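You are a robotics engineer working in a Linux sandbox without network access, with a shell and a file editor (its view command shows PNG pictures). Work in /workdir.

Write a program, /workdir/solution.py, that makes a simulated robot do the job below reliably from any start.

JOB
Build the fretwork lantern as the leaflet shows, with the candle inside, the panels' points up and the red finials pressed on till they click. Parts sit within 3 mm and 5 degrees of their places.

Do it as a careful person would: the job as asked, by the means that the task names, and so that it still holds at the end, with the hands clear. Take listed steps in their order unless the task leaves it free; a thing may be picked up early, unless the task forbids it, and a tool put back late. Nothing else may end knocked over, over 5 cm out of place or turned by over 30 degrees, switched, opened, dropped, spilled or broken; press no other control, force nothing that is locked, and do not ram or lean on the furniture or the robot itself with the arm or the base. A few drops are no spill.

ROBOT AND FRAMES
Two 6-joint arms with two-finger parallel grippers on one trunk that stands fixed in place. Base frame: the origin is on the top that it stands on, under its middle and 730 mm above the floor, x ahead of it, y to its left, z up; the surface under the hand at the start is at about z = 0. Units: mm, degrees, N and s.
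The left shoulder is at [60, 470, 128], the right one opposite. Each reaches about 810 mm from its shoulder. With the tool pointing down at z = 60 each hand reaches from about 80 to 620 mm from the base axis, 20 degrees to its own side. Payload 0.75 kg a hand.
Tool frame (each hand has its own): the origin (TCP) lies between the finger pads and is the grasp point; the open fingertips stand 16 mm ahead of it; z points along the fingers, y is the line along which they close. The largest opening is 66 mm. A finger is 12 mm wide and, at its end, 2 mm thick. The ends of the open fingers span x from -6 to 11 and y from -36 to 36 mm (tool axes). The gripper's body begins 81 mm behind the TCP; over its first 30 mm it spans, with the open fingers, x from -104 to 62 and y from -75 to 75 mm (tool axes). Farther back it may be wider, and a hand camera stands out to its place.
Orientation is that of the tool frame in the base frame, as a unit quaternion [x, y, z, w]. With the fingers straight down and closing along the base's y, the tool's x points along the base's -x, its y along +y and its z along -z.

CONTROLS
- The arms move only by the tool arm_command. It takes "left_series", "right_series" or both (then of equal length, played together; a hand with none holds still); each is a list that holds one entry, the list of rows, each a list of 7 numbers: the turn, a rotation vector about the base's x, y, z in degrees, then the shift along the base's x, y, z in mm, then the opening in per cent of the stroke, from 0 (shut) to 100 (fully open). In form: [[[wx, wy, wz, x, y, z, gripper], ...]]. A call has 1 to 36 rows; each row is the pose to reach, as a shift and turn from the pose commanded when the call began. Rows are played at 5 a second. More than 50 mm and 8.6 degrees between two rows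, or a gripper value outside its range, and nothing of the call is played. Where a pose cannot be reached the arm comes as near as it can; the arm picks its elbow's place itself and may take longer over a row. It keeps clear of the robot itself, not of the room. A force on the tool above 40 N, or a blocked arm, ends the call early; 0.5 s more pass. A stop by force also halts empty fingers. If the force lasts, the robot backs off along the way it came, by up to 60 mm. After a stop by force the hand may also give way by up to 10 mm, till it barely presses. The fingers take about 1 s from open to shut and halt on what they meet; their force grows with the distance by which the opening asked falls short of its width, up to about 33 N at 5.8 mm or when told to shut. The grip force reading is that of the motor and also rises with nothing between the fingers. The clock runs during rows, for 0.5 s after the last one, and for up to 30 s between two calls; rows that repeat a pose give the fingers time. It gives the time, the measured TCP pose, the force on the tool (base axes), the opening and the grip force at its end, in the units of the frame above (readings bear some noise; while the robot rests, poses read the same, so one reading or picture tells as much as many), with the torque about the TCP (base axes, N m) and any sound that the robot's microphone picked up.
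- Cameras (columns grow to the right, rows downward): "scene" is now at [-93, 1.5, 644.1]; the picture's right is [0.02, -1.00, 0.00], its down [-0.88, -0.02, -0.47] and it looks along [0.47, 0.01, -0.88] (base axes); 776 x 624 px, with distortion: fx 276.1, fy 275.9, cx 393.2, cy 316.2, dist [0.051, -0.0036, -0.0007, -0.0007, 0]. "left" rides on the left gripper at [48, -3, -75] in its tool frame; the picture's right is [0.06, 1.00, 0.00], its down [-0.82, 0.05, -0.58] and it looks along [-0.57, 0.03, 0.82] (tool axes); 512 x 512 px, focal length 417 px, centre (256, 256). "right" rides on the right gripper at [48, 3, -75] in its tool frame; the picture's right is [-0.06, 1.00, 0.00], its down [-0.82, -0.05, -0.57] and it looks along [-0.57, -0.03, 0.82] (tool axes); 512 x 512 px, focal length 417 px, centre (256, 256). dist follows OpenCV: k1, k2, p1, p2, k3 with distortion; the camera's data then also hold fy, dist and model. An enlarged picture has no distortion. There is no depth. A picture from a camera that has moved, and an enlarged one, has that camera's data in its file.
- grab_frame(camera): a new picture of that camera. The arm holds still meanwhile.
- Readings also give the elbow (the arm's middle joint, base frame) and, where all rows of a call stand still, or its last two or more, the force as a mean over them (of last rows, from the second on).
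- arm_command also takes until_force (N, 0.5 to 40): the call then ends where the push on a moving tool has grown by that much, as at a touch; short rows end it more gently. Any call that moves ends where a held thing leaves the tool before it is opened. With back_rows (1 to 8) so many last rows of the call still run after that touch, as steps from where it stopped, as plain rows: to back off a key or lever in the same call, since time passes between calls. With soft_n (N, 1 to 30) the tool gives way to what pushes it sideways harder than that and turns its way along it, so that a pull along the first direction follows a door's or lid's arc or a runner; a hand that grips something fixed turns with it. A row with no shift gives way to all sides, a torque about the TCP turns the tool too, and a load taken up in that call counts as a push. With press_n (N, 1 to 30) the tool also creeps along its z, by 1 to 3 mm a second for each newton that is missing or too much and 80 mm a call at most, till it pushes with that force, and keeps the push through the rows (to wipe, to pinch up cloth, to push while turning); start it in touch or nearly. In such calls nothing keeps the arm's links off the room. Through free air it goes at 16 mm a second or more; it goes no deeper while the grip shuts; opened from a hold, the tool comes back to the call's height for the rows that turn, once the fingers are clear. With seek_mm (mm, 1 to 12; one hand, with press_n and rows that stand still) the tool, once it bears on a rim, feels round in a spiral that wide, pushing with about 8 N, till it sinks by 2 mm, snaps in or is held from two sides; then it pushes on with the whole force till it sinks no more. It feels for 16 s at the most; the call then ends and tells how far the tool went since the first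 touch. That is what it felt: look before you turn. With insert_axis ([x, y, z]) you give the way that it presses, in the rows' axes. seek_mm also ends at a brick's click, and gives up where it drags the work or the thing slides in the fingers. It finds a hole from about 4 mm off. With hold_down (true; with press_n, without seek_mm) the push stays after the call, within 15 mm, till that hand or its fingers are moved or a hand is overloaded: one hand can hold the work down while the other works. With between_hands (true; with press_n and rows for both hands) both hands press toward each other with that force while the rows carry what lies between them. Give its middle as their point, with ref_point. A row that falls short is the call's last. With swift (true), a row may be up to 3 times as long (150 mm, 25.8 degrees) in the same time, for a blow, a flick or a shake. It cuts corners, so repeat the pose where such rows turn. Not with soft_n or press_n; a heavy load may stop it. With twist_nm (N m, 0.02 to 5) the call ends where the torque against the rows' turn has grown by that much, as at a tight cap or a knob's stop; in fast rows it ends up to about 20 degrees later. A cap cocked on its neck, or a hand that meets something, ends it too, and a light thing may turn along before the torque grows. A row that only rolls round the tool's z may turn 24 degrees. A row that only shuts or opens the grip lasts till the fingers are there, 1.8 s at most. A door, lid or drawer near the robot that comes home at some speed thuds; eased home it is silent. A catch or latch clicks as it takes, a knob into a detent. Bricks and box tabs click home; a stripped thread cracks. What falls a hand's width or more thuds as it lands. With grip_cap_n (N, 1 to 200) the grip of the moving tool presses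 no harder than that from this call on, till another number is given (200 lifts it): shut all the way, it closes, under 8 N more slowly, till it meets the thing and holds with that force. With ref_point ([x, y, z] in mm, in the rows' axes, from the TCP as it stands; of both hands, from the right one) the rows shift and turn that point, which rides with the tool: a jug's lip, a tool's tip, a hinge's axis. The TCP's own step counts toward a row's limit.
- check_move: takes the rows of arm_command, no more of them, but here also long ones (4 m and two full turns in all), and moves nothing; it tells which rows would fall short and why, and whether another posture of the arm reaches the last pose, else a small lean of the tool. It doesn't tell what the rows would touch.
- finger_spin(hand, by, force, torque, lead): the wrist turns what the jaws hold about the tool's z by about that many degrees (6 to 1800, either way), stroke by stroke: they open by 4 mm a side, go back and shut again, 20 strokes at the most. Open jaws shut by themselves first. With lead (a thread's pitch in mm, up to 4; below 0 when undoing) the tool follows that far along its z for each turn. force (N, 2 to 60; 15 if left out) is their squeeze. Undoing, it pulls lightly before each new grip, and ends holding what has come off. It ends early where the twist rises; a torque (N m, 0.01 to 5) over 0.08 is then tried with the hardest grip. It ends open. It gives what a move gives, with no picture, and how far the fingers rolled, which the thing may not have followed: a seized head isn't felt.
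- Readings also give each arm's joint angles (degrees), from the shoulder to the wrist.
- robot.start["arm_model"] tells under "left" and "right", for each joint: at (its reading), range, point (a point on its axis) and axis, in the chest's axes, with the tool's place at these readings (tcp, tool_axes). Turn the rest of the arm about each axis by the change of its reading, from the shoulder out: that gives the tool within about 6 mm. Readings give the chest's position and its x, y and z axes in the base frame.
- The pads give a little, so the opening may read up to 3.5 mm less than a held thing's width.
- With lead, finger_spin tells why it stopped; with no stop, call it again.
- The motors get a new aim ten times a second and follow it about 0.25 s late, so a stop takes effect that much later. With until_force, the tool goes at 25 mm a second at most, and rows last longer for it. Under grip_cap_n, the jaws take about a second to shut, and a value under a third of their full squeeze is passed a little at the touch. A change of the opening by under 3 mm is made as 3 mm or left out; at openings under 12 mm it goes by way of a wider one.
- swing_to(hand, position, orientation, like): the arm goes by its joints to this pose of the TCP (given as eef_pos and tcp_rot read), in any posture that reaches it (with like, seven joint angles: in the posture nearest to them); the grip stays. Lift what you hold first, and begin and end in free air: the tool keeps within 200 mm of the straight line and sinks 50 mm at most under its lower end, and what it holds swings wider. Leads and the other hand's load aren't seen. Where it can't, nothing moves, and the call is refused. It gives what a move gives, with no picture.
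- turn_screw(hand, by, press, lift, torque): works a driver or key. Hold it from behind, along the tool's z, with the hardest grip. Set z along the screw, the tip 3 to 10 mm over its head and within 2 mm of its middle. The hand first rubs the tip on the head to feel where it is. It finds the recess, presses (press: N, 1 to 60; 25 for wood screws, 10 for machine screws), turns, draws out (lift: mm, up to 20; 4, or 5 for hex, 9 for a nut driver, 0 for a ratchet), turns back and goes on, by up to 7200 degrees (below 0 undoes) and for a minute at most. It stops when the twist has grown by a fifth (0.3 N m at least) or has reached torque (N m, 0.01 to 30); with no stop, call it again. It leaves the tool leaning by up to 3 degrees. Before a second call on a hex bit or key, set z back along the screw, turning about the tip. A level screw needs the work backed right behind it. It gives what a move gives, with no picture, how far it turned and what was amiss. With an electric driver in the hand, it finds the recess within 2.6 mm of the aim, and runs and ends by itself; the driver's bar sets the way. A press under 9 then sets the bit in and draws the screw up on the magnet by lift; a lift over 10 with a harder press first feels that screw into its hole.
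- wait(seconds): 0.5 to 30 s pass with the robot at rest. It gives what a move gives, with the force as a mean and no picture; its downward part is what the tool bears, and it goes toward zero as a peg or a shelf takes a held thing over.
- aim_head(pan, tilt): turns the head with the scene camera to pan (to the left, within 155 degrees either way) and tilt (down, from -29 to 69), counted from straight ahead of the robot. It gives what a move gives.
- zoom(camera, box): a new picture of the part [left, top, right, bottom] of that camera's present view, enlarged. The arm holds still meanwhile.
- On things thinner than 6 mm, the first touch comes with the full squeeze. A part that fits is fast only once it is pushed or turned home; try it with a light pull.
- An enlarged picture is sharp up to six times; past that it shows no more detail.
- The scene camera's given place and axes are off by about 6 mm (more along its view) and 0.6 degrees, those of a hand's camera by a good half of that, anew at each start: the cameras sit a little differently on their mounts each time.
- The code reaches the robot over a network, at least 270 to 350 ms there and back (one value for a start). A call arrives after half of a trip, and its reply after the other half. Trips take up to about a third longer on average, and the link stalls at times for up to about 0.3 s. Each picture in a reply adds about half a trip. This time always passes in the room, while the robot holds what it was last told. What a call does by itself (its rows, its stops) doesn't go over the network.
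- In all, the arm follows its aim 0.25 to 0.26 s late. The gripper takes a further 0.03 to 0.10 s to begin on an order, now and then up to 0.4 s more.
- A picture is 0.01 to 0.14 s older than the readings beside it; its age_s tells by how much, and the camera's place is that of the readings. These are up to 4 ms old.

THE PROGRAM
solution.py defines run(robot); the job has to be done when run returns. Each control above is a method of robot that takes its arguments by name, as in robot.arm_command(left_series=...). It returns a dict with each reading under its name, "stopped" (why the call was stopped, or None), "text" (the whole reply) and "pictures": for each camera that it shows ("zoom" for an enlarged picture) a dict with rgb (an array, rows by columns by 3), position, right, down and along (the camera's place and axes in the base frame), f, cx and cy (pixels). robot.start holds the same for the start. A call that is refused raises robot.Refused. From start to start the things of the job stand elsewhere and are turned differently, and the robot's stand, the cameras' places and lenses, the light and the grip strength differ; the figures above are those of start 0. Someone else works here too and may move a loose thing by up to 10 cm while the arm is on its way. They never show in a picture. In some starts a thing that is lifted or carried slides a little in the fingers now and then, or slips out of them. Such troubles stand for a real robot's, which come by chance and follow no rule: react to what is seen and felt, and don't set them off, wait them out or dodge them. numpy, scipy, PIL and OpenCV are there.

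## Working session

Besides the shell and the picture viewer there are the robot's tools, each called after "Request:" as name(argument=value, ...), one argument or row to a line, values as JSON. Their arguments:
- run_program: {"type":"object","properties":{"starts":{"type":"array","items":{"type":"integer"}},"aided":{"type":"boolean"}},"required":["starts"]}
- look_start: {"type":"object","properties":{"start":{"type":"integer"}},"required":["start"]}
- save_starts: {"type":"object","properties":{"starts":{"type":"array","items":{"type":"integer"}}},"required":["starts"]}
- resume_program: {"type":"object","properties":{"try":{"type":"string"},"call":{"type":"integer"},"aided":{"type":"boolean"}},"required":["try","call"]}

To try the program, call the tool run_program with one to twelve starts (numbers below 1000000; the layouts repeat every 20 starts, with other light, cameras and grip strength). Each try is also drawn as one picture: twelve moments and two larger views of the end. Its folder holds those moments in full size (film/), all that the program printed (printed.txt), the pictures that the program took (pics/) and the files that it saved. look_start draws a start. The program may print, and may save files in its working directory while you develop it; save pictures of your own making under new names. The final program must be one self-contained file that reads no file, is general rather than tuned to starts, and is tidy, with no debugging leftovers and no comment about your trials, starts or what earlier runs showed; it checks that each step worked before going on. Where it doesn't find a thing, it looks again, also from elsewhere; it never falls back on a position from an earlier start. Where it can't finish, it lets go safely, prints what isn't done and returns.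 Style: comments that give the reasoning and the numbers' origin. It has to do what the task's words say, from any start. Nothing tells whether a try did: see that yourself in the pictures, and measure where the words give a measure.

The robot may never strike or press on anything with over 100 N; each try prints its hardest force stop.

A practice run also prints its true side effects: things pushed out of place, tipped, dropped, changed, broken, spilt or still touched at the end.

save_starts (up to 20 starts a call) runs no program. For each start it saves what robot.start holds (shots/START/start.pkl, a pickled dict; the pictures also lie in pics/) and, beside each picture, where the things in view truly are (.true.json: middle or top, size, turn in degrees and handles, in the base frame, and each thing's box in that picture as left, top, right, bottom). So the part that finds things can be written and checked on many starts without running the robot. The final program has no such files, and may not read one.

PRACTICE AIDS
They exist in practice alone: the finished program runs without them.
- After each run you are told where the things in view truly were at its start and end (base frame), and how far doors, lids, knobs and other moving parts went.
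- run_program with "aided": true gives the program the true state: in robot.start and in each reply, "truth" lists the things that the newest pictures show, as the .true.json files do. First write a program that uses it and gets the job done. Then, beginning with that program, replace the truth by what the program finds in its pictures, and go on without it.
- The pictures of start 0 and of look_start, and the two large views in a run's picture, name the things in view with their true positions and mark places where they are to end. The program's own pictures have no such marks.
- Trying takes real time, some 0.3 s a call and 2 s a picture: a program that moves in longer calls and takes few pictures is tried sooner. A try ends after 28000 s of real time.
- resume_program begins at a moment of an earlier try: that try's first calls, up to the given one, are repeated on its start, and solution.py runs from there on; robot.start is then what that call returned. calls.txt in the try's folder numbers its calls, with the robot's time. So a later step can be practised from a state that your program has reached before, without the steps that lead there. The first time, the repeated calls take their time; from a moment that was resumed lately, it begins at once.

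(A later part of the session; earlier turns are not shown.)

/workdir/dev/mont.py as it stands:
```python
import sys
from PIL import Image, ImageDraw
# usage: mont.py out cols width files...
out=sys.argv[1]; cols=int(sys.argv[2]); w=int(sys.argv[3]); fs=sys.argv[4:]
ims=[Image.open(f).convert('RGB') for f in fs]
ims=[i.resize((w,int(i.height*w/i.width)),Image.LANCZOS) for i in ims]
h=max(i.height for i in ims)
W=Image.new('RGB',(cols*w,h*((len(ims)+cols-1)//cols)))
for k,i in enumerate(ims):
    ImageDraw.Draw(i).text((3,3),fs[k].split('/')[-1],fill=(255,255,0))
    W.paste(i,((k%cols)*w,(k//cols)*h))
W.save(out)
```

View /tmp/a.png

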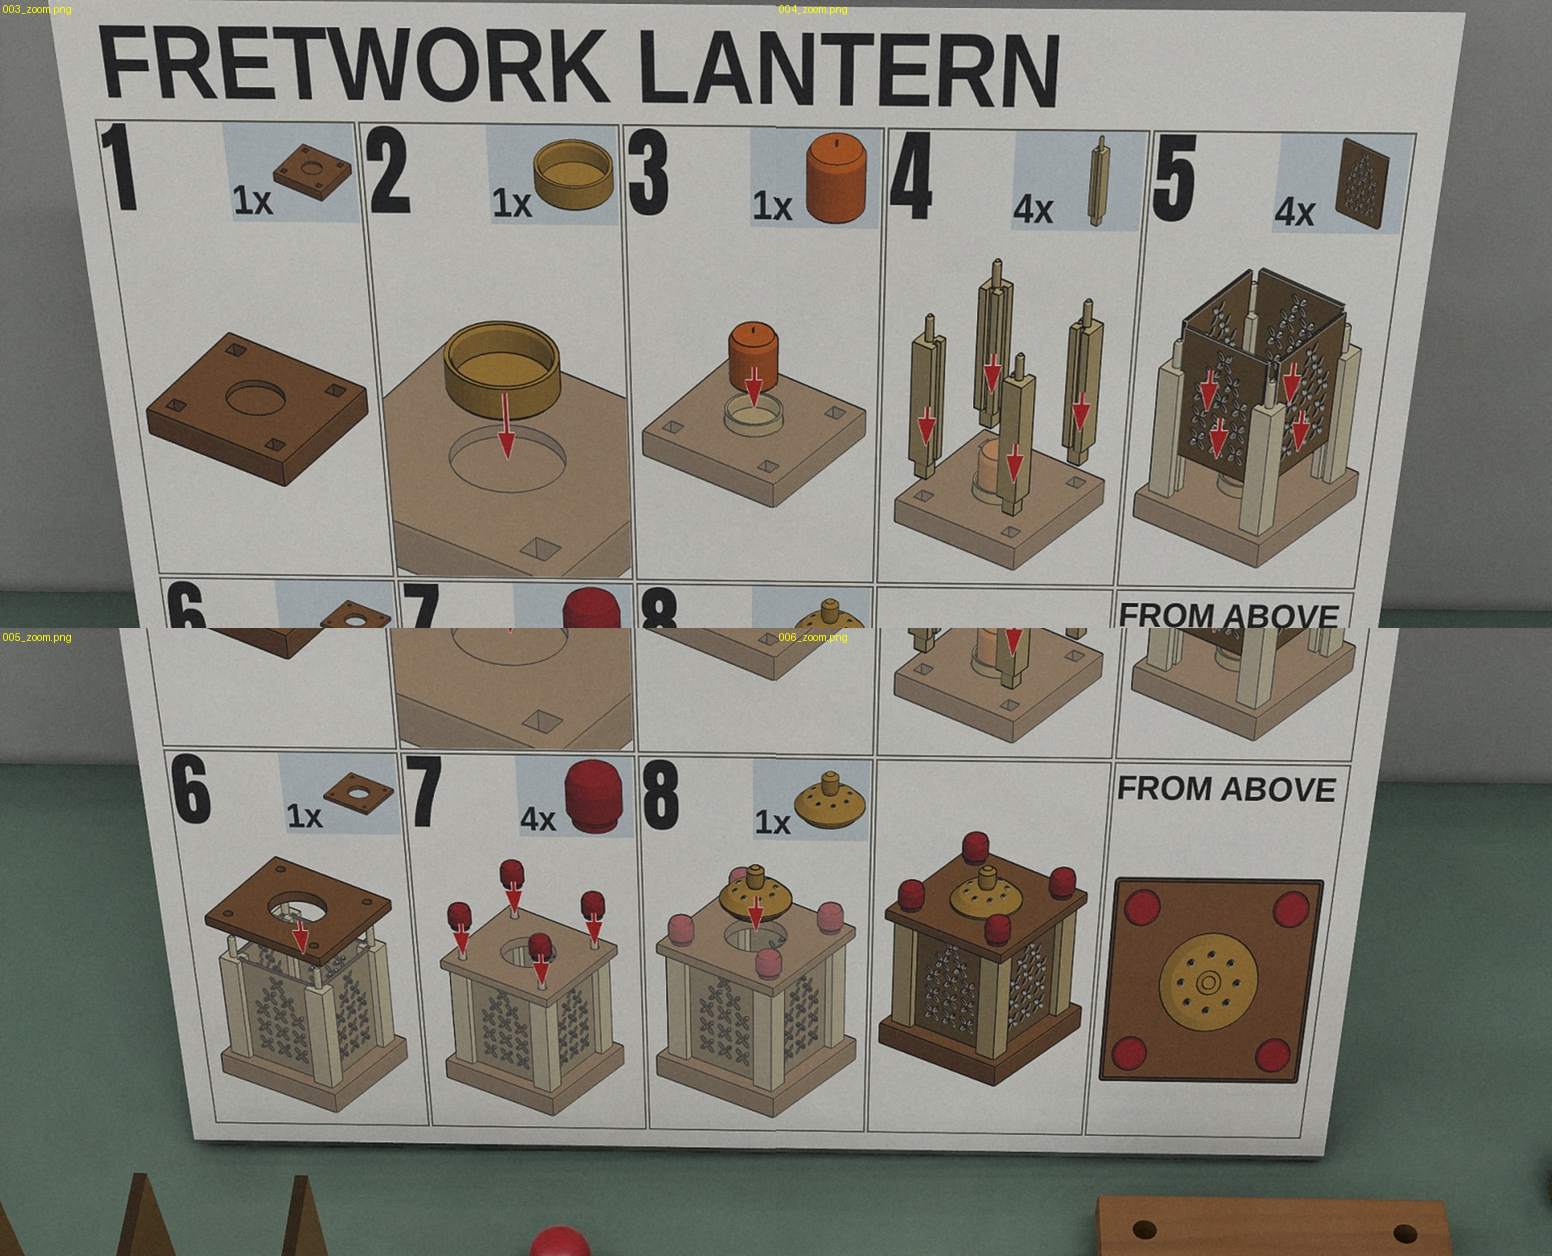

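View /tmp/b.png

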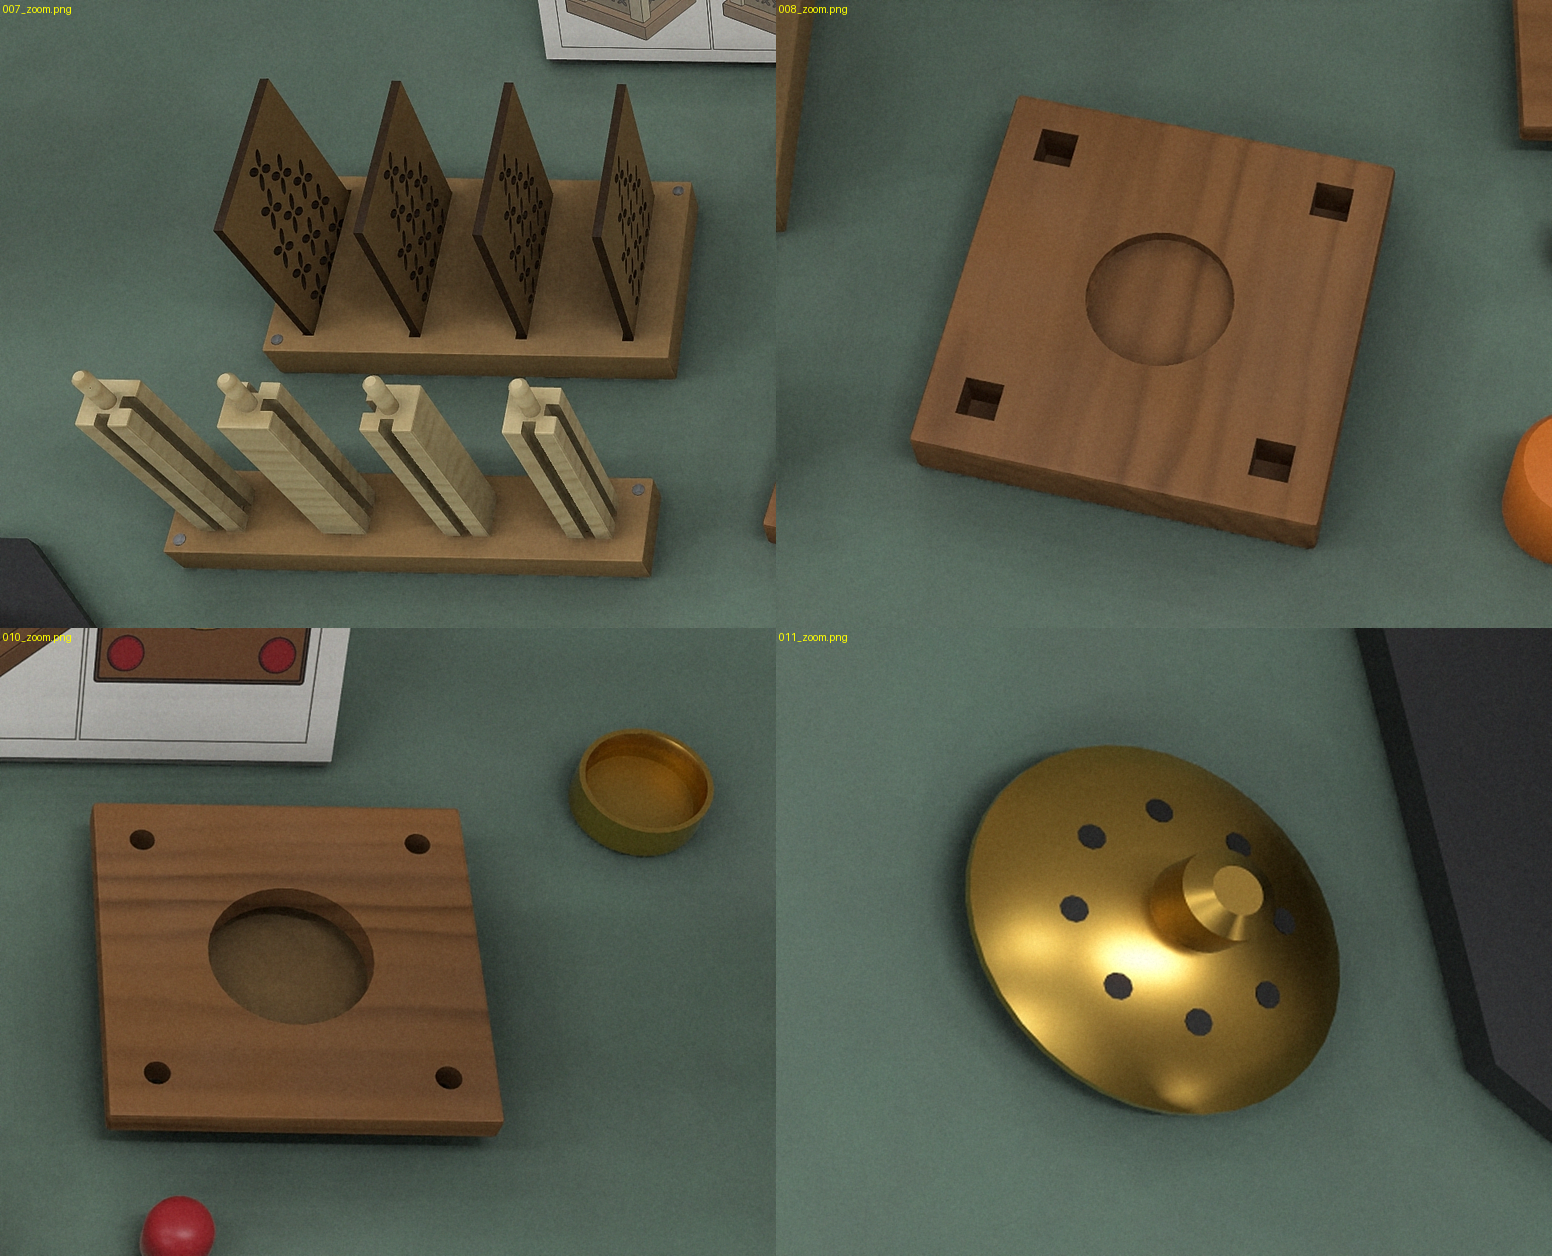

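```bash
cd /workdir
cat > solution.py <<'EOF'
import numpy as np, os, pickle, time, sys
from scipy.spatial.transform import Rotation as Ro
def run(robot):
    print(os.getcwd(), os.path.exists('/workdir/dev'), os.cpu_count(), sys.version)
    print([a for a in dir(robot) if not a.startswith('_')])
    log=[]
    t0=time.time()
    def cmd(rows,**k):
        r=robot.arm_command(left_series=[rows],**k)
        log.append((rows,{a:b for a,b in r.items() if a not in('pictures','truth')}))
        print(np.round(rows[-1][:6],1), r['clock'], r['left_eef_pos'], r['left_joint angles'], r['left_wrist_force'], round(time.time()-t0,1))
        return r
    cmd([[0,0,0,0,0,0,100]])
    cmd([[0,0,0,-20*i,-20*i,0,100] for i in range(1,5)])
    for ax in range(3):
        for sg,n in ((1,10),(-1,20),(1,10)):
            for i in range(n):
                d=[0]*6+[100]; d[3+ax]=1.5*sg
                cmd([d])
    for ax in range(3):
        for sg,n in ((1,6),(-1,12),(1,6)):
            for i in range(n):
                d=[0]*6+[100]; d[ax]=0.7*sg
                cmd([d])
    pickle.dump((robot.start['arm_model'],log),open('log.pkl','wb'))
EOF
```

```text
(no output)
```

Request:
run_program(
  starts=[0],
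  aided=true,
)

```text
start 0: the program ran to its end; ended at 203 s after 194 calls; force stops 0; side effects: none; picture: runs/003_start0/film.png
truly, at the start (base frame, mm): lantern foot middle [220.0, 24.0, 11.0], turned 168.0 degrees; grooved post middle [173.0, 336.0, 75.0], turned 0.0 degrees; fretwork panel middle [303.0, 322.0, 56.0], turned 0.0 degrees; grooved post middle [173.0, 282.0, 75.0], turned 90.0 degrees; fretwork panel middle [303.0, 268.0, 56.0], turned 0.0 degrees; grooved post middle [173.0, 228.0, 75.0], turned -90.0 degrees; fretwork panel middle [303.0, 218.0, 56.0], turned 0.0 degrees; grooved post middle [173.0, 174.0, 75.0], turned 0.0 degrees; fretwork panel middle [303.0, 168.0, 56.0], turned 0.0 degrees; brass candle cup middle [429.0, -285.0, 7.0], turned 40.0 degrees; votive candle middle [160.0, -102.0, 20.0], turned -34.0 degrees; lantern roof middle [348.0, -155.0, 17.0], turned -90.0 degrees; brass cowl middle [40.0, -316.0, 20.0], turned -137.0 degrees; wooden finial middle [341.0, -352.0, 12.0], turned -132.0 degrees; wooden finial middle [384.0, 98.0, 12.0], turned -40.0 degrees; wooden finial middle [362.0, 46.0, 12.0], turned -123.0 degrees
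truly, at the end (base frame, mm): lantern foot middle [220.0, 24.0, 11.0], turned 168.0 degrees; grooved post middle [173.0, 336.0, 75.0], turned 0.0 degrees; fretwork panel middle [303.0, 322.0, 56.0], turned 0.0 degrees; grooved post middle [173.0, 282.0, 75.0], turned 90.0 degrees; fretwork panel middle [303.0, 268.0, 56.0], turned 0.0 degrees; grooved post middle [173.0, 228.0, 75.0], turned -90.0 degrees; fretwork panel middle [303.0, 218.0, 56.0], turned 0.0 degrees; grooved post middle [173.0, 174.0, 75.0], turned 0.0 degrees; fretwork panel middle [303.0, 168.0, 56.0], turned 0.0 degrees; brass candle cup middle [429.0, -285.0, 7.0], turned 40.0 degrees; votive candle middle [160.0, -102.0, 20.0], turned -34.0 degrees; lantern roof middle [348.0, -155.0, 17.0], turned -90.0 degrees; brass cowl middle [40.0, -316.0, 20.0], turned -137.0 degrees; wooden finial middle [341.0, -352.0, 12.0], turned -132.0 degrees; wooden finial middle [384.0, 98.0, 12.0], turned -40.0 degrees; wooden finial middle [362.0, 46.0, 12.0], turned -123.0 degrees
7.6, 275.7] [65.9, 17.0, 0.0, 57.9, 0.1, 106.4, 67.7] [-0.6, 1.7, 0.1] 49.7
[0.  0.  0.7 0.  0.  0. ] 183.5 [235.8, 77.6, 275.8] [65.9, 17.0, 0.0, 57.9, 0.1, 106.4, 68.6] [-1.4, 2.4, -1.6] 50.0
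[0.  0.  0.7 0.  0.  0. ] 184.6 [235.8, 77.6, 275.8] [65.8, 17.1, 0.0, 57.8, 0.1, 106.4, 69.2] [-0.3, 2.4, -1.9] 50.2
[ 0.   0.  -0.7  0.   0.   0. ] 185.6 [235.8, 77.5, 275.8] [65.8, 17.1, 0.0, 57.8, 0.1, 106.5, 69.2] [-0.4, 1.5, -1.8] 50.5
[ 0.   0.  -0.7  0.   0.   0. ] 186.7 [235.9, 77.5, 275.8] [65.8, 17.1, 0.0, 57.8, 0.1, 106.5, 68.5] [-2.2, 1.3, -2.0] 50.7
[ 0.   0.  -0.7  0.   0.   0. ] 187.7 [235.9, 77.4, 275.8] [65.8, 17.1, 0.0, 57.8, 0.1, 106.5, 68.0] [-0.5, 1.7, 0.1] 50.9
[ 0.   0.  -0.7  0.   0.   0. ] 188.8 [236.0, 77.4, 275.8] [65.8, 17.1, 0.0, 57.8, 0.1, 106.5, 67.1] [-0.7, 3.1, -1.6] 51.2
[ 0.   0.  -0.7  0.   0.   0. ] 189.8 [236.0, 77.3, 275.8] [65.8, 17.1, 0.0, 57.8, 0.1, 106.5, 66.4] [-0.1, 2.1, -1.1] 51.5
[ 0.   0.  -0.7  0.   0.   0. ] 190.8 [236.1, 77.3, 275.7] [65.8, 17.1, 0.0, 57.8, 0.1, 106.5, 65.9] [0.6, -0.3, 1.0] 51.8
[ 0.   0.  -0.7  0.   0.   0. ] 191.9 [236.1, 77.3, 275.7] [65.8, 17.1, 0.0, 57.8, 0.1, 106.5, 64.9] [0.4, -0.3, 0.9] 52.0
[ 0.   0.  -0.7  0.   0.   0. ] 192.9 [236.1, 77.3, 275.6] [65.8, 17.1, 0.0, 57.8, 0.1, 106.4, 64.5] [0.1, 1.5, 0.4] 52.5
[ 0.   0.  -0.7  0.   0.   0. ] 194.0 [236.2, 77.3, 275.6] [65.8, 17.1, 0.0, 57.8, 0.1, 106.4, 63.6] [-0.7, 1.4, -1.5] 52.7
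[ 0.   0.  -0.7  0.   0.   0. ] 195.0 [236.2, 77.3, 275.6] [65.8, 17.1, 0.0, 57.7, 0.1, 106.5, 63.2] [-0.6, 2.2, 0.4] 52.9
[ 0.   0.  -0.7  0.   0.   0. ] 196.0 [236.3, 77.5, 275.7] [65.8, 17.2, 0.0, 57.7, 0.0, 106.5, 62.4] [-0.9, 0.3, -0.5] 53.2
[ 0.   0.  -0.7  0.   0.   0. ] 197.1 [236.3, 77.5, 275.7] [65.8, 17.2, 0.0, 57.7, 0.0, 106.5, 61.7] [-0.2, 0.5, -0.8] 53.6
[0.  0.  0.7 0.  0.  0. ] 198.1 [236.3, 77.4, 275.6] [65.8, 17.2, 0.0, 57.7, 0.0, 106.5, 61.7] [0.1, 1.1, -1.6] 53.8
[0.  0.  0.7 0.  0.  0. ] 199.2 [236.3, 77.4, 275.6] [65.8, 17.2, 0.0, 57.7, 0.0, 106.4, 62.4] [-0.8, 1.0, -0.3] 54.1
[0.  0.  0.7 0.  0.  0. ] 200.2 [236.3, 77.4, 275.6] [65.8, 17.2, 0.0, 57.7, 0.0, 106.4, 63.1] [0.3, 1.2, -0.9] 54.4
[0.  0.  0.7 0.  0.  0. ] 201.2 [236.3, 77.4, 275.5] [65.8, 17.2, 0.0, 57.7, 0.0, 106.4, 63.7] [-0.9, 2.4, -2.1] 54.7
[0.  0.  0.7 0.  0.  0. ] 202.3 [236.4, 77.3, 275.5] [65.8, 17.2, 0.0, 57.7, 0.0, 106.4, 64.2] [-0.6, 1.6, -0.7] 55.0
[0.  0.  0.7 0.  0.  0. ] 203.3 [236.4, 77.3, 275.5] [65.8, 17.2, 0.0, 57.7, 0.0, 106.5, 64.9] [-0.9, 0.7, -0.3] 55.6
```

```bash
cd /workdir; ls runs runs/003*; head -48 runs/003*/printed.txt
```

```text
runs:
002_start0
003_start0

runs/003_start0:
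calls.txt
film
film.png
log.pkl
pics
printed.txt
solution.py
/workdir/runs/003_start0 True 2 3.13.15 (main, Aug  5 2026, 12:25:43) [GCC 15.3.0]
['Refused', 'start']
[0 0 0 0 0 0] 0.9 [317.2, 157.0, 275.1] [50.6, 11.1, 0.0, 66.6, -0.1, 103.5, 50.3] [0.3, 0.5, -0.7] 0.2
[  0   0   0 -80 -80   0] 2.6 [235.8, 79.1, 275.2] [65.8, 16.7, 0.0, 58.5, -0.1, 106.1, 65.2] [-1.2, 3.6, -1.9] 0.6
[0.  0.  0.  1.5 0.  0. ] 3.6 [236.3, 77.8, 275.9] [65.8, 17.0, 0.0, 57.9, -0.1, 106.4, 65.3] [-1.5, 3.8, -3.0] 0.9
[0.  0.  0.  1.5 0.  0. ] 4.7 [236.5, 77.6, 275.4] [65.8, 17.1, 0.0, 57.9, -0.1, 106.4, 65.3] [-1.9, 3.2, -3.0] 2.5
[0.  0.  0.  1.5 0.  0. ] 5.7 [238.4, 76.7, 275.1] [65.6, 17.5, 0.0, 57.3, -0.1, 106.5, 65.3] [-2.5, 3.7, -1.8] 2.8
[0.  0.  0.  1.5 0.  0. ] 6.8 [240.2, 77.0, 275.5] [65.4, 17.6, 0.0, 57.1, -0.1, 106.6, 65.1] [-1.4, 3.4, -2.5] 3.3
[0.  0.  0.  1.5 0.  0. ] 7.8 [241.3, 77.2, 275.5] [65.3, 17.7, 0.0, 56.9, -0.1, 106.7, 65.0] [-2.3, 4.2, -2.5] 3.5
[0.  0.  0.  1.5 0.  0. ] 8.8 [243.6, 77.6, 275.4] [65.0, 17.9, 0.0, 56.7, -0.1, 106.8, 64.7] [-2.1, 3.2, -2.3] 3.7
[0.  0.  0.  1.5 0.  0. ] 9.9 [244.7, 77.8, 275.5] [64.8, 17.9, 0.0, 56.7, -0.1, 106.7, 64.6] [-0.5, 2.6, -1.5] 4.0
[0.  0.  0.  1.5 0.  0. ] 10.9 [246.4, 78.0, 275.3] [64.6, 18.1, 0.0, 56.4, -0.1, 106.9, 64.4] [-2.3, 3.8, -1.3] 4.2
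[0.  0.  0.  1.5 0.  0. ] 11.9 [247.3, 78.3, 275.2] [64.5, 18.1, 0.0, 56.4, -0.1, 106.9, 64.2] [-1.3, 2.4, -2.2] 4.7
[0.  0.  0.  1.5 0.  0. ] 13.0 [248.8, 78.9, 274.9] [64.2, 18.2, 0.0, 56.4, -0.1, 106.9, 64.0] [-1.3, 3.5, -2.0] 4.9
[ 0.   0.   0.  -1.5  0.   0. ] 14.0 [249.0, 78.5, 274.9] [64.2, 18.3, 0.0, 56.2, -0.1, 106.9, 64.0] [-1.2, 2.2, -2.3] 5.2
[ 0.   0.   0.  -1.5  0.   0. ] 15.0 [249.1, 78.4, 274.9] [64.2, 18.3, 0.0, 56.2, -0.1, 106.9, 64.0] [-0.4, 0.4, -0.4] 5.4
[ 0.   0.   0.  -1.5  0.   0. ] 16.1 [249.4, 78.2, 274.8] [64.2, 18.3, 0.0, 56.2, 0.0, 106.8, 64.0] [0.6, -0.8, 0.3] 5.7
[ 0.   0.   0.  -1.5  0.   0. ] 17.1 [249.1, 77.9, 274.7] [64.3, 18.3, 0.0, 56.2, 0.0, 106.8, 64.0] [0.5, -0.5, 0.1] 6.1
[ 0.   0.   0.  -1.5  0.   0. ] 18.2 [248.2, 77.0, 272.7] [64.5, 18.3, 0.0, 56.6, 0.0, 106.4, 64.2] [1.2, -2.6, 2.2] 6.3
[ 0.   0.   0.  -1.5  0.   0. ] 19.2 [246.6, 76.3, 272.4] [64.7, 18.3, 0.0, 56.7, 0.0, 106.4, 64.4] [1.5, -2.3, 1.5] 6.6
[ 0.   0.   0.  -1.5  0.   0. ] 20.2 [244.8, 75.9, 272.2] [64.9, 18.3, 0.0, 56.8, 0.0, 106.4, 64.6] [2.0, -2.8, 1.1] 6.9
[ 0.   0.   0.  -1.5  0.   0. ] 21.3 [243.3, 75.4, 271.3] [65.1, 18.3, 0.0, 56.9, 0.0, 106.4, 64.7] [1.0, -2.9, 2.0] 7.1
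[ 0.   0.   0.  -1.5  0.   0. ] 22.6 [242.0, 75.2, 270.0] [65.3, 18.2, 0.0, 57.2, 0.0, 106.3, 64.9] [1.6, -2.3, 1.3] 7.6
[ 0.   0.   0.  -1.5  0.   0. ] 23.6 [241.5, 75.1, 270.1] [65.3, 18.2, 0.0, 57.3, 0.0, 106.3, 65.0] [1.2, -3.1, 0.9] 7.9
[ 0.   0.   0.  -1.5  0.   0. ] 24.6 [239.3, 75.1, 269.6] [65.6, 18.1, 0.0, 57.6, 0.0, 106.2, 65.3] [1.1, -3.7, 2.0] 8.1
[ 0.   0.   0.  -1.5  0.   0. ] 25.6 [237.4, 74.6, 268.9] [65.8, 18.0, 0.0, 57.8, 0.0, 106.1, 65.5] [2.3, -3.4, 2.1] 8.3
[ 0.   0.   0.  -1.5  0.   0. ] 26.7 [235.8, 74.8, 269.7] [66.0, 17.8, 0.0, 58.0, 0.0, 106.1, 65.7] [1.5, -4.1, 2.4] 8.5
[ 0.   0.   0.  -1.5  0.   0. ] 27.7 [235.1, 74.3, 269.5] [66.2, 17.7, 0.0, 58.1, 0.0, 106.0, 65.9] [1.7, -3.9, 2.6] 9.0
[ 0.   0.   0.  -1.5  0.   0. ] 28.9 [232.9, 75.0, 269.4] [66.4, 17.4, 0.0, 58.6, 0.0, 105.9, 66.1] [2.6, -4.5, 2.8] 9.3
[ 0.   0.   0.  -1.5  0.   0. ] 29.9 [231.6, 75.3, 270.6] [66.5, 17.2, 0.0, 58.7, 0.0, 105.9, 66.2] [1.9, -3.3, 1.7] 9.6
[ 0.   0.   0.  -1.5  0.   0. ] 31.0 [229.8, 75.1, 269.5] [66.7, 17.1, 0.0, 59.0, 0.0, 105.8, 66.4] [2.2, -4.6, 2.7] 9.8
[ 0.   0.   0.  -1.5  0.   0. ] 32.0 [229.5, 75.7, 270.1] [66.8, 16.9, 0.0, 59.2, 0.0, 105.7, 66.5] [1.0, -2.9, 1.7] 10.0
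[ 0.   0.   0.  -1.5  0.   0. ] 33.1 [227.6, 75.2, 270.2] [67.0, 16.9, 0.0, 59.2, 0.0, 105.7, 66.7] [1.6, -3.7, 1.4] 10.5
[ 0.   0.   0.  -1.5  0.   0. ] 34.1 [225.4, 75.7, 269.8] [67.2, 16.6, 0.0, 59.8, 0.0, 105.5, 66.9] [1.8, -5.2, 2.3] 10.8
[0.  0.  0.  1.5 0.  0. ] 35.1 [225.1, 75.6, 269.6] [67.3, 16.6, 0.0, 59.8, 0.0, 105.5, 66.9] [0.6, -1.8, 1.3] 11.1
[0.  0.  0.  1.5 0.  0. ] 36.2 [225.0, 75.8, 269.7] [67.3, 16.5, 0.0, 59.8, 0.0, 105.5, 66.9] [0.4, -0.8, -0.5] 11.3
[0.  0.  0.  1.5 0.  0. ] 37.3 [224.9, 76.2, 270.1] [67.3, 16.5, 0.0, 59.8, 0.0, 105.7, 66.9] [-1.1, 1.6, -1.2] 11.6
[0.  0.  0.  1.5 0.  0. ] 38.3 [225.1, 76.4, 270.6] [67.3, 16.5, 0.0, 59.7, 0.0, 105.8, 66.9] [-1.4, 1.7, -2.1] 12.0
[0.  0.  0.  1.5 0.  0. ] 39.3 [227.3, 76.4, 274.4] [67.0, 16.5, 0.0, 58.9, 0.0, 106.1, 66.7] [-0.9, 3.1, -1.5] 12.3
[0.  0.  0.  1.5 0.  0. ] 40.4 [228.6, 77.1, 274.7] [66.8, 16.5, 0.0, 58.9, 0.0, 106.1, 66.5] [-2.3, 2.3, -2.1] 12.5
[0.  0.  0.  1.5 0.  0. ] 41.4 [230.0, 77.5, 275.2] [66.6, 16.5, 0.0, 58.8, 0.0, 106.1, 66.4] [-0.5, 1.0, -0.3] 12.8
[0.  0.  0.  1.5 0.  0. ] 42.4 [231.7, 77.9, 275.5] [66.4, 16.6, 0.0, 58.6, 0.0, 106.1, 66.1] [-2.0, 3.6, -1.6] 13.0
[0.  0.  0.  1.5 0.  0. ] 43.5 [232.7, 78.0, 275.8] [66.2, 16.6, 0.0, 58.5, 0.0, 106.1, 66.0] [-2.9, 2.5, -2.6] 13.5
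[0.  0.  0.  1.5 0.  0. ] 44.5 [234.3, 77.4, 275.0] [66.1, 17.0, 0.0, 58.1, 0.0, 106.3, 65.8] [-1.7, 2.5, -1.9] 13.7
[0.  0.  0.  0.  1.5 0. ] 45.6 [234.4, 77.2, 275.1] [66.1, 17.0, 0.0, 58.1, 0.0, 106.2, 65.8] [-1.0, 1.1, 0.0] 14.0
[0.  0.  0.  0.  1.5 0. ] 46.6 [235.5, 77.3, 273.1] [65.9, 17.0, 0.0, 58.5, 0.0, 105.9, 65.7] [2.0, -3.3, 2.6] 14.2
[0.  0.  0.  0.  1.5 0. ] 47.7 [235.7, 77.5, 272.5] [65.9, 17.0, 0.0, 58.6, 0.0, 105.9, 65.6] [0.7, -4.3, 1.5] 14.4
[0.  0.  0.  0.  1.5 0. ] 48.7 [236.3, 79.1, 269.5] [65.8, 16.8, 0.0, 59.4, 0.0, 105.6, 65.5] [1.6, -3.5, 1.0] 14.9
```

```bash
cd /workdir; python3 -c "import matplotlib" ; python3 -c "import sys; print(sys.path)"; cat > dev/kin.py <<'EOF'
import numpy as np
from scipy.spatial.transform import Rotation as Ro
J=[0,1,3,4,5,6]
class Kin:
    def __init__(s,m,chest=(0,0,128.1)):
        s.q0=np.array(m['at'])[J]; s.P=np.array(m['point'])[J]+chest; s.A=np.array(m['axis'])[J]
        s.A/=np.linalg.norm(s.A,axis=1)[:,None]
        s.T0=np.eye(4); s.T0[:3,:3]=Ro.from_matrix(np.array(m['tool_axes']).T).as_matrix(); s.T0[:3,3]=np.array(m['tcp'])+chest
    def fk(s,q,jac=False):
        T=np.eye(4); ax=[];pt=[]
        for i in range(6):
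            ax.append(T[:3,:3]@s.A[i]); pt.append(T[:3,:3]@s.P[i]+T[:3,3])
            R=Ro.from_rotvec(s.A[i]*np.radians(q[i]-s.q0[i])).as_matrix()
            M=np.eye(4); M[:3,:3]=R; M[:3,3]=s.P[i]-R@s.P[i]; T=T@M
        T=T@s.T0
        if jac:
            ax=np.array(ax);pt=np.array(pt)
            return T,np.vstack([np.cross(ax,T[:3,3]-pt).T*np.pi/180,ax.T])
        return T
    def ik(s,T,q):
        q=np.array(q,float)
        for i in range(30):
            C,Jm=s.fk(q,True)
            e=np.r_[T[:3,3]-C[:3,3],Ro.from_matrix(T[:3,:3]@C[:3,:3].T).as_rotvec(degrees=True)]
            if np.abs(e).max()<1e-4: break
            q+=np.linalg.solve(Jm,e)
        return q
def pose(p,qt):
    T=np.eye(4); T[:3,:3]=Ro.from_quat(qt).as_matrix(); T[:3,3]=p; return T
EOF
cat > /tmp/a.py <<'EOF'
import sys; sys.path.insert(0,'/workdir/dev')
from kin import *
import pickle
np.set_printoptions(precision=2,suppress=True,linewidth=200)
m,log=pickle.load(open('/workdir/runs/003_start0/log.pkl','rb'))
K=Kin(m['left'],(0.1,0.2,128.1))
C=K.T0.copy()
for k,(rows,r) in enumerate(log):
    d=np.array(rows[-1][:6],float)
    C[:3,3]+=d[3:]; C[:3,:3]=Ro.from_rotvec(d[:3],degrees=True).as_matrix()@C[:3,:3]
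    q=np.array(r['left_joint angles'])[J]
    T=pose(r['left_eef_pos'],r['left_tcp_rot'])
    qc=K.ik(C,q); qr=K.ik(T,q)
    if k<64 or (k>80 and k%2==0 and k<170): print(k,d[d!=0],qc,qc-qr)
print(K.fk(q)[:3,3]-T[:3,3])
EOF
python3 /tmp/a.py
```

```text
0 [] [ 50.61  11.09  66.65  -0.   103.52  50.29] [-0.06 -0.07  0.09  0.1  -0.03 -0.08]
1 [-80. -80.] [ 65.61  17.15  57.87   0.34 106.2   65.38] [-0.27  0.54 -0.79  0.47  0.26  0.16]
2 [1.5] [ 65.43  17.3   57.64   0.33 106.27  65.2 ] [-0.46  0.31 -0.3   0.46  0.01 -0.14]
3 [1.5] [ 65.25  17.46  57.4    0.33 106.36  65.02] [-0.6   0.3  -0.39  0.4  -0.05 -0.3 ]
4 [1.5] [ 65.07  17.62  57.16   0.33 106.44  64.84] [-0.57  0.17 -0.25  0.35  0.05 -0.4 ]
5 [1.5] [ 64.89  17.78  56.92   0.32 106.52  64.66] [-0.52  0.18 -0.19  0.35 -0.02 -0.46]
6 [1.5] [ 64.71  17.94  56.68   0.32 106.6   64.48] [-0.56  0.27 -0.33  0.35  0.03 -0.5 ]
7 [1.5] [ 64.54  18.1   56.43   0.32 106.69  64.3 ] [-0.44  0.29 -0.38  0.35  0.06 -0.38]
8 [1.5] [ 64.36  18.27  56.18   0.31 106.78  64.13] [-0.47  0.38 -0.49  0.35  0.09 -0.41]
9 [1.5] [ 64.18  18.43  55.93   0.31 106.86  63.95] [-0.46  0.33 -0.46  0.4   0.   -0.5 ]
10 [1.5] [ 64.01  18.6   55.67   0.3  106.95  63.77] [-0.51  0.47 -0.7   0.4   0.1  -0.44]
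11 [1.5] [ 63.83  18.77  55.41   0.3  107.04  63.6 ] [-0.48  0.64 -1.01  0.41  0.25 -0.4 ]
12 [-1.5] [ 64.01  18.6   55.67   0.3  106.95  63.77] [-0.3   0.35 -0.58  0.41  0.1  -0.23]
13 [-1.5] [ 64.18  18.43  55.93   0.31 106.86  63.95] [-0.12  0.15 -0.27  0.41 -0.01 -0.04]
14 [-1.5] [ 64.36  18.27  56.18   0.31 106.78  64.13] [ 0.08 -0.09  0.07  0.42 -0.12  0.16]
15 [-1.5] [ 64.54  18.1   56.43   0.32 106.69  64.3 ] [ 0.23 -0.19  0.21  0.37 -0.05  0.29]
16 [-1.5] [ 64.71  17.94  56.68   0.32 106.6   64.48] [ 0.23 -0.41  0.15  0.42  0.13  0.3 ]
17 [-1.5] [ 64.89  17.78  56.92   0.32 106.52  64.66] [ 0.18 -0.54  0.28  0.42  0.12  0.25]
18 [-1.5] [ 65.07  17.62  57.16   0.33 106.44  64.84] [ 0.12 -0.58  0.31  0.42  0.14  0.31]
19 [-1.5] [ 65.25  17.46  57.4    0.33 106.36  65.02] [ 0.12 -0.77  0.41  0.36  0.07  0.29]
20 [-1.5] [ 65.43  17.3   57.64   0.33 106.27  65.2 ] [ 0.14 -0.97  0.45  0.35 -0.03  0.31]
21 [-1.5] [ 65.61  17.15  57.87   0.34 106.2   65.38] [ 0.25 -1.1   0.67  0.35 -0.12  0.42]
22 [-1.5] [ 65.79  16.99  58.1    0.34 106.12  65.56] [ 0.15 -1.09  0.54  0.4  -0.11  0.33]
23 [-1.5] [ 65.97  16.84  58.33   0.35 106.04  65.74] [ 0.08 -1.11  0.44  0.39  0.02  0.26]
24 [-1.5] [ 66.15  16.69  58.55   0.35 105.97  65.92] [ 0.08 -1.1   0.58  0.39 -0.13  0.14]
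25 [-1.5] [ 66.33  16.54  58.78   0.35 105.89  66.1 ] [ 0.15 -1.28  0.81  0.39 -0.19  0.22]
26 [-1.5] [ 66.51  16.4   58.99   0.36 105.82  66.29] [ 0.11 -1.05  0.43  0.38 -0.04  0.17]
27 [-1.5] [ 66.69  16.25  59.21   0.36 105.75  66.47] [ 0.12 -0.94  0.51  0.44 -0.08  0.2 ]
28 [-1.5] [ 66.88  16.11  59.43   0.37 105.68  66.65] [ 0.11 -1.02  0.4   0.38 -0.05  0.28]
29 [-1.5] [ 67.06  15.96  59.64   0.37 105.61  66.84] [ 0.29 -1.03  0.54  0.38 -0.17  0.34]
30 [-1.5] [ 67.25  15.82  59.85   0.37 105.54  67.02] [ 0.17 -1.07  0.61  0.49 -0.16  0.36]
31 [-1.5] [ 67.43  15.68  60.05   0.38 105.47  67.21] [ 0.16 -0.9   0.28  0.38 -0.05  0.33]
32 [1.5] [ 67.25  15.82  59.85   0.37 105.54  67.02] [-0.07 -0.75  0.01  0.37  0.07  0.1 ]
33 [1.5] [ 67.06  15.96  59.64   0.37 105.61  66.84] [-0.28 -0.64 -0.12  0.41 -0.   -0.1 ]
34 [1.5] [ 66.88  16.11  59.43   0.37 105.68  66.65] [-0.45 -0.43 -0.36  0.41  0.02 -0.27]
35 [1.5] [ 66.69  16.25  59.21   0.36 105.75  66.47] [-0.6  -0.29 -0.47  0.41 -0.   -0.42]
36 [1.5] [ 66.51  16.4   58.99   0.36 105.82  66.29] [-0.53 -0.15  0.08  0.44 -0.19 -0.45]
37 [1.5] [ 66.33  16.54  58.78   0.35 105.89  66.1 ] [-0.5   0.1  -0.23  0.4  -0.02 -0.43]
38 [1.5] [ 66.15  16.69  58.55   0.35 105.97  65.92] [-0.49  0.17 -0.24  0.4  -0.08 -0.42]
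39 [1.5] [ 65.97  16.84  58.33   0.35 106.04  65.74] [-0.44  0.22 -0.26  0.4  -0.11 -0.37]
40 [1.5] [ 65.79  16.99  58.1    0.34 106.12  65.56] [-0.49  0.28 -0.28  0.4  -0.14 -0.43]
41 [1.5] [ 65.61  17.15  57.87   0.34 106.2   65.38] [-0.51  0.19 -0.31  0.4  -0.02 -0.45]
42 [1.5] [ 65.52  16.81  58.38   0.34 106.03  65.29] [-0.57 -0.12  0.18  0.35 -0.1  -0.52]
43 [1.5] [ 65.44  16.47  58.88   0.33 105.86  65.21] [-0.52 -0.41  0.22  0.35  0.15 -0.46]
44 [1.5] [ 65.36  16.14  59.38   0.33 105.7   65.13] [-0.59 -0.77  0.64  0.4  -0.   -0.52]
45 [1.5] [ 65.28  15.81  59.87   0.33 105.54  65.04] [-0.5  -1.06  0.46  0.38 -0.05 -0.44]
46 [1.5] [ 65.19  15.48  60.35   0.33 105.39  64.96] [-0.45 -0.97  0.37  0.38 -0.04 -0.4 ]
47 [1.5] [ 65.11  15.16  60.83   0.33 105.23  64.87] [-0.39 -1.07  0.56  0.38 -0.14 -0.33]
48 [1.5] [ 65.02  14.83  61.3    0.32 105.08  64.78] [-0.48 -1.13  0.67  0.38 -0.19 -0.42]
49 [1.5] [ 64.94  14.51  61.77   0.32 104.94  64.7 ] [-0.46 -1.03  0.47  0.38 -0.09 -0.41]
50 [1.5] [ 64.85  14.19  62.23   0.32 104.79  64.61] [-0.54 -0.97  0.52  0.38 -0.2  -0.49]
51 [1.5] [ 64.76  13.88  62.69   0.32 104.65  64.52] [-0.46 -0.99  0.49  0.33 -0.04 -0.42]
52 [-1.5] [ 64.85  14.19  62.23   0.32 104.79  64.61] [-0.37 -0.65 -0.    0.34  0.11 -0.33]
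53 [-1.5] [ 64.94  14.51  61.77   0.32 104.94  64.7 ] [-0.28 -0.32 -0.47  0.34  0.24 -0.24]
54 [-1.5] [ 65.02  14.83  61.3    0.32 105.08  64.78] [-0.19 -0.02 -0.75  0.34  0.22 -0.15]
55 [-1.5] [ 65.11  15.16  60.83   0.33 105.23  64.87] [-0.11  0.31 -0.75  0.3   0.25 -0.08]
56 [-1.5] [ 65.19  15.48  60.35   0.33 105.39  64.96] [-0.05  0.56 -0.8   0.41  0.11  0.01]
57 [-1.5] [ 65.28  15.81  59.87   0.33 105.54  65.04] [ 0.03  0.45 -0.56  0.41 -0.02  0.09]
58 [-1.5] [ 65.36  16.14  59.38   0.33 105.7   65.13] [ 0.1   0.57 -0.93  0.41  0.22  0.17]
59 [-1.5] [ 65.44  16.47  58.88   0.33 105.86  65.21] [ 0.16  0.44 -0.82  0.41  0.24  0.23]
60 [-1.5] [ 65.52  16.81  58.38   0.34 106.03  65.29] [ 0.11  0.43 -0.68  0.36  0.21  0.28]
61 [-1.5] [ 65.61  17.15  57.87   0.34 106.2   65.38] [ 0.06  0.53 -0.78  0.36  0.21  0.24]
62 [-1.5] [ 65.69  17.49  57.36   0.34 106.37  65.46] [ 0.08  0.29 -0.56  0.36  0.23  0.26]
63 [-1.5] [ 65.77  17.83  56.84   0.34 106.54  65.54] [ 0.    0.45 -0.82  0.36  0.33  0.18]
82 [1.5] [ 65.61  17.25  57.42   0.34 106.54  65.38] [-0.51 -1.    0.23  0.37  0.11 -0.45]
84 [1.5] [ 65.61  17.46  56.51   0.34 107.25  65.38] [-0.47 -0.83 -0.52  0.29  0.03 -0.43]
86 [1.5] [ 65.61  17.69  55.57   0.34 107.96  65.39] [-0.42 -0.44 -0.72  0.37  0.25 -0.35]
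88 [1.5] [ 65.61  17.92  54.61   0.34 108.68  65.39] [-0.34 -0.32 -0.74  0.37  0.16 -0.26]
90 [1.5] [ 65.61  18.18  53.62   0.34 109.42  65.4 ] [-0.34  0.   -0.66  0.34  0.1  -0.27]
92 [-1.5] [ 65.61  18.18  53.62   0.34 109.42  65.4 ] [-0.33  0.02 -0.34  0.4  -0.08 -0.25]
94 [-1.5] [ 65.61  17.92  54.61   0.34 108.68  65.39] [-0.4  -0.24  0.49  0.47 -0.24 -0.29]
96 [-1.5] [ 65.61  17.69  55.57   0.34 107.96  65.39] [-0.37 -0.48  0.8   0.47 -0.32 -0.27]
98 [-1.5] [ 65.61  17.46  56.51   0.34 107.25  65.38] [-0.33 -0.74  1.08  0.41 -0.48 -0.25]
100 [-1.5] [ 65.61  17.25  57.42   0.34 106.54  65.38] [-0.3  -0.86  0.54  0.33 -0.23 -0.25]
102 [-1.5] [ 65.61  17.05  58.32   0.34 105.85  65.38] [-0.31 -0.95  0.61  0.39 -0.06 -0.25]
104 [-1.5] [ 65.61  16.86  59.19   0.34 105.17  65.37] [-0.31 -0.94  0.3   0.38 -0.01 -0.26]
106 [-1.5] [ 65.61  16.68  60.04   0.34 104.49  65.37] [-0.32 -1.04  0.5   0.38 -0.12 -0.27]
108 [-1.5] [ 65.61  16.52  60.88   0.33 103.82  65.36] [-0.32 -0.91  0.4   0.38 -0.15 -0.28]
110 [-1.5] [ 65.61  16.36  61.69   0.33 103.16  65.36] [-0.28 -0.77  0.12  0.38 -0.01 -0.24]
112 [1.5] [ 65.61  16.36  61.69   0.33 103.16  65.36] [-0.31 -0.65 -0.24  0.38  0.23 -0.27]
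114 [1.5] [ 65.61  16.52  60.88   0.33 103.82  65.36] [-0.28 -0.47 -0.55  0.26  0.06 -0.26]
116 [1.5] [ 65.61  16.68  60.04   0.34 104.49  65.37] [-0.3  -0.3  -0.37  0.38  0.02 -0.25]
118 [1.5] [ 65.61  16.86  59.19   0.34 105.17  65.37] [-0.3  -0.15 -0.57  0.38  0.07 -0.25]
120 [1.5] [ 65.61  17.05  58.32   0.34 105.85  65.38] [-0.3   0.05 -0.11  0.4  -0.08 -0.24]
122 [0.7] [ 65.74  17.7   57.05   0.04 107.1   65.44] [-0.17  0.05 -0.07  0.29 -0.15 -0.24]
124 [0.7] [ 66.    18.82  55.38  -0.55 108.92  65.53] [ 0.07  0.22 -0.41  0.02  0.04 -0.18]
126 [0.7] [ 66.25  19.97  53.69  -1.14 110.76  65.59] [ 0.04  0.22 -0.34  0.08  0.15 -0.07]
128 [-0.7] [ 66.25  19.97  53.69  -1.14 110.76  65.59] [-0.11 -0.34  0.61  0.55 -0.42 -0.06]
130 [-0.7] [ 66.    18.82  55.38  -0.55 108.92  65.53] [-0.34 -0.87  0.28  0.31  0.07 -0.17]
132 [-0.7] [ 65.74  17.7   57.05   0.04 107.1   65.44] [-0.53 -1.13  0.54  0.58 -0.22 -0.18]
134 [-0.7] [ 65.47  16.6   58.69   0.64 105.29  65.31] [-0.47 -1.14  0.75  0.65 -0.28 -0.23]
136 [-0.7] [ 65.2   15.52  60.29   1.23 103.49  65.16] [-0.61 -1.17  0.74  0.45 -0.35 -0.44]
138 [-0.7] [ 64.93  14.46  61.88   1.83 101.71  64.98] [-0.61 -1.33  0.94  0.57 -0.62 -0.55]
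140 [0.7] [ 64.93  14.46  61.88   1.83 101.71  64.98] [-0.2  -0.33 -0.49  0.    0.18 -0.24]
142 [0.7] [ 65.2   15.52  60.29   1.23 103.49  65.16] [ 0.03  0.51 -0.8   0.01  0.44 -0.01]
144 [0.7] [ 65.47  16.6   58.69   0.64 105.29  65.31] [ 0.14  0.08 -0.12  0.04 -0.15  0.11]
146 [0.7] [ 65.31  17.4   57.51   1.   106.6   65.26] [-0.35  0.32 -0.55  0.74  0.24 -0.08]
148 [0.7] [ 64.73  17.9   56.78   2.31 107.42  65.05] [-0.56  0.45 -0.72  0.66  0.25 -0.08]
150 [0.7] [ 64.16  18.42  56.06   3.62 108.24  64.87] [-0.48  0.44 -0.69  0.47  0.41 -0.28]
152 [-0.7] [ 64.16  18.42  56.06   3.62 108.24  64.87] [-0.1  -0.08  0.12  0.21  0.12 -0.22]
154 [-0.7] [ 64.73  17.9   56.78   2.31 107.42  65.05] [ 0.06 -0.6   0.38  0.24 -0.   -0.05]
156 [-0.7] [ 65.31  17.4   57.51   1.   106.6   65.26] [ 0.19 -0.98  0.5  -0.06 -0.01  0.13]
158 [-0.7] [ 65.9   16.9   58.24  -0.32 105.79  65.5 ] [-0.04 -1.21  0.78  0.21 -0.43  0.21]
160 [-0.7] [ 66.49  16.41  58.98  -1.64 104.98  65.77] [ 0.07 -1.24  0.78  0.23 -0.5   0.45]
162 [-0.7] [ 67.09  15.93  59.72  -2.96 104.17  66.07] [-0.04 -1.09  0.75  0.25 -0.48  0.01]
164 [0.7] [ 67.09  15.93  59.72  -2.96 104.17  66.07] [-0.21 -0.6  -0.23  0.35  0.04 -0.04]
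166 [0.7] [ 66.49  16.41  58.98  -1.64 104.98  65.77] [-0.59 -0.12 -0.31  0.61 -0.01 -0.35]
168 [0.7] [ 65.9   16.9   58.24  -0.32 105.79  65.5 ] [-0.48  0.19 -0.18  0.5  -0.12 -0.5 ]
[0.17 0.38 0.09]Traceback (most recent call last):
  File "<string>", line 1, in <module>
    import matplotlib
ModuleNotFoundError: No module named 'matplotlib'
```

```bash
cd /workdir; cat > dev/lib0.py <<'EOF'
"""quick exploratory helpers"""
import numpy as np, pickle, time
from kin import *
np.set_printoptions(precision=2,suppress=True,linewidth=200)
def down(yaw=0,tilt=0,roll=0):
    # yaw=0: camera on -x side looking to +x; tilt>0: fingers point ahead
    return (Ro.from_euler('z',yaw,degrees=True)*Ro.from_euler('y',-tilt,degrees=True)*Ro.from_euler('x',roll,degrees=True)).as_matrix()@np.diag([-1.,1,-1])
def mk(p,R):
    T=np.eye(4);T[:3,:3]=R;T[:3,3]=p;return T
class Arm:
    def __init__(s,robot,name,log):
        s.r=robot;s.n=name;s.log=log
        s.K=Kin(robot.start['arm_model'][name],robot.start['chest position'])
        s.read(robot.start); s.C=s.T.copy(); s.g=100
    def read(s,r):
        s.T=pose(r[s.n+'_eef_pos'],r[s.n+'_tcp_rot']); s.q=np.array(r[s.n+'_joint angles'])[J]; s.last=r
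    def play(s,Ts,g=None,**k):
        if g is not None: s.g=g
        for a in range(0,len(Ts),36):
            rows=[list(map(float,np.r_[Ro.from_matrix(T[:3,:3]@s.C[:3,:3].T).as_rotvec(degrees=True),T[:3,3]-s.C[:3,3],s.g])) for T in Ts[a:a+36]]
            r=s.r.arm_command(**{s.n+'_series':[rows]},**k)
            s.C=Ts[a:a+36][-1].copy(); s.read(r)
            s.log.append(('cmd',s.n,s.C.copy(),{a:b for a,b in r.items() if a!='pictures'}))
            if r['stopped']: print('STOP',r['stopped']); break
        return r
    def go(s,T,v=30,w=7,**k):
        d=T[:3,3]-s.C[:3,3]; rv=Ro.from_matrix(T[:3,:3]@s.C[:3,:3].T).as_rotvec()
        n=int(max(1,np.ceil(np.linalg.norm(d)/v),np.ceil(np.degrees(np.linalg.norm(rv))/w)))
        return s.play([mk(s.C[:3,3]+d*i/n,Ro.from_rotvec(rv*i/n).as_matrix()@s.C[:3,:3]) for i in range(1,n+1)],**k)
    def fine(s,T,n=3):
        for i in range(n):
            C=s.C.copy(); C[:3,3]+=T[:3,3]-s.T[:3,3]; C[:3,:3]=T[:3,:3]@s.T[:3,:3].T@C[:3,:3]
            s.go(C)
    def grip(s,g,**k):
        return s.play([s.C.copy()]*2,g=g,**k)
    def pic(s,box=None,cam=None):
        cam=cam or s.n
        r=s.r.zoom(camera=cam,box=list(box)) if box is not None else s.r.grab_frame(camera=cam)
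        p=r['pictures']['zoom' if box is not None else cam]
        s.log.append(('pic',cam,{a:b for a,b in p.items() if a!='rgb'},r.get('truth'),s.last.get(s.n+'_joint angles')))
        return p
def proj(p,X):
    d=np.array(X,float)-p['position']
    return np.array([p['cx']+p['f']*(d@p['right'])/(d@p['along']),p['cy']+p['f']*(d@p['down'])/(d@p['along'])])
EOF
cat > solution.py <<'EOF'
import sys; sys.path.insert(0,'/workdir/dev')
from lib0 import *
def run(robot):
    log=[]
    L=Arm(robot,'left',log); R=Arm(robot,'right',log)
    # right camera looks at the racks from the side
    R.go(mk([200,-20,200],down(0)))
    R.go(mk([173,20,170],down(90,35)))
    L.go(mk([173,174,220],down(0)),g=60)
    R.pic()
    L.pic()
    L.go(mk([173,174,170],down(0)));L.fine(mk([173,174,170],down(0)))
    L.pic(); R.pic()
    L.go(mk([173,174,115],down(0)),v=10);L.fine(mk([173,174,115],down(0)),2)
    L.pic(); R.pic()
    print(L.grip(0)['text'])
    L.pic(); R.pic()
    C=L.C.copy(); C[2,3]+=60; print(L.go(C,v=5)['text'])
    L.pic(); p=R.pic()
    for z in (65,190):
        u=proj(p,[173,174,z]); R.pic([max(0,u[0]-60),max(0,u[1]-60),min(512,u[0]+60),min(512,u[1]+60)])
    pickle.dump(log,open('log.pkl','wb'))
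EOF
```

```text
(no output)
```

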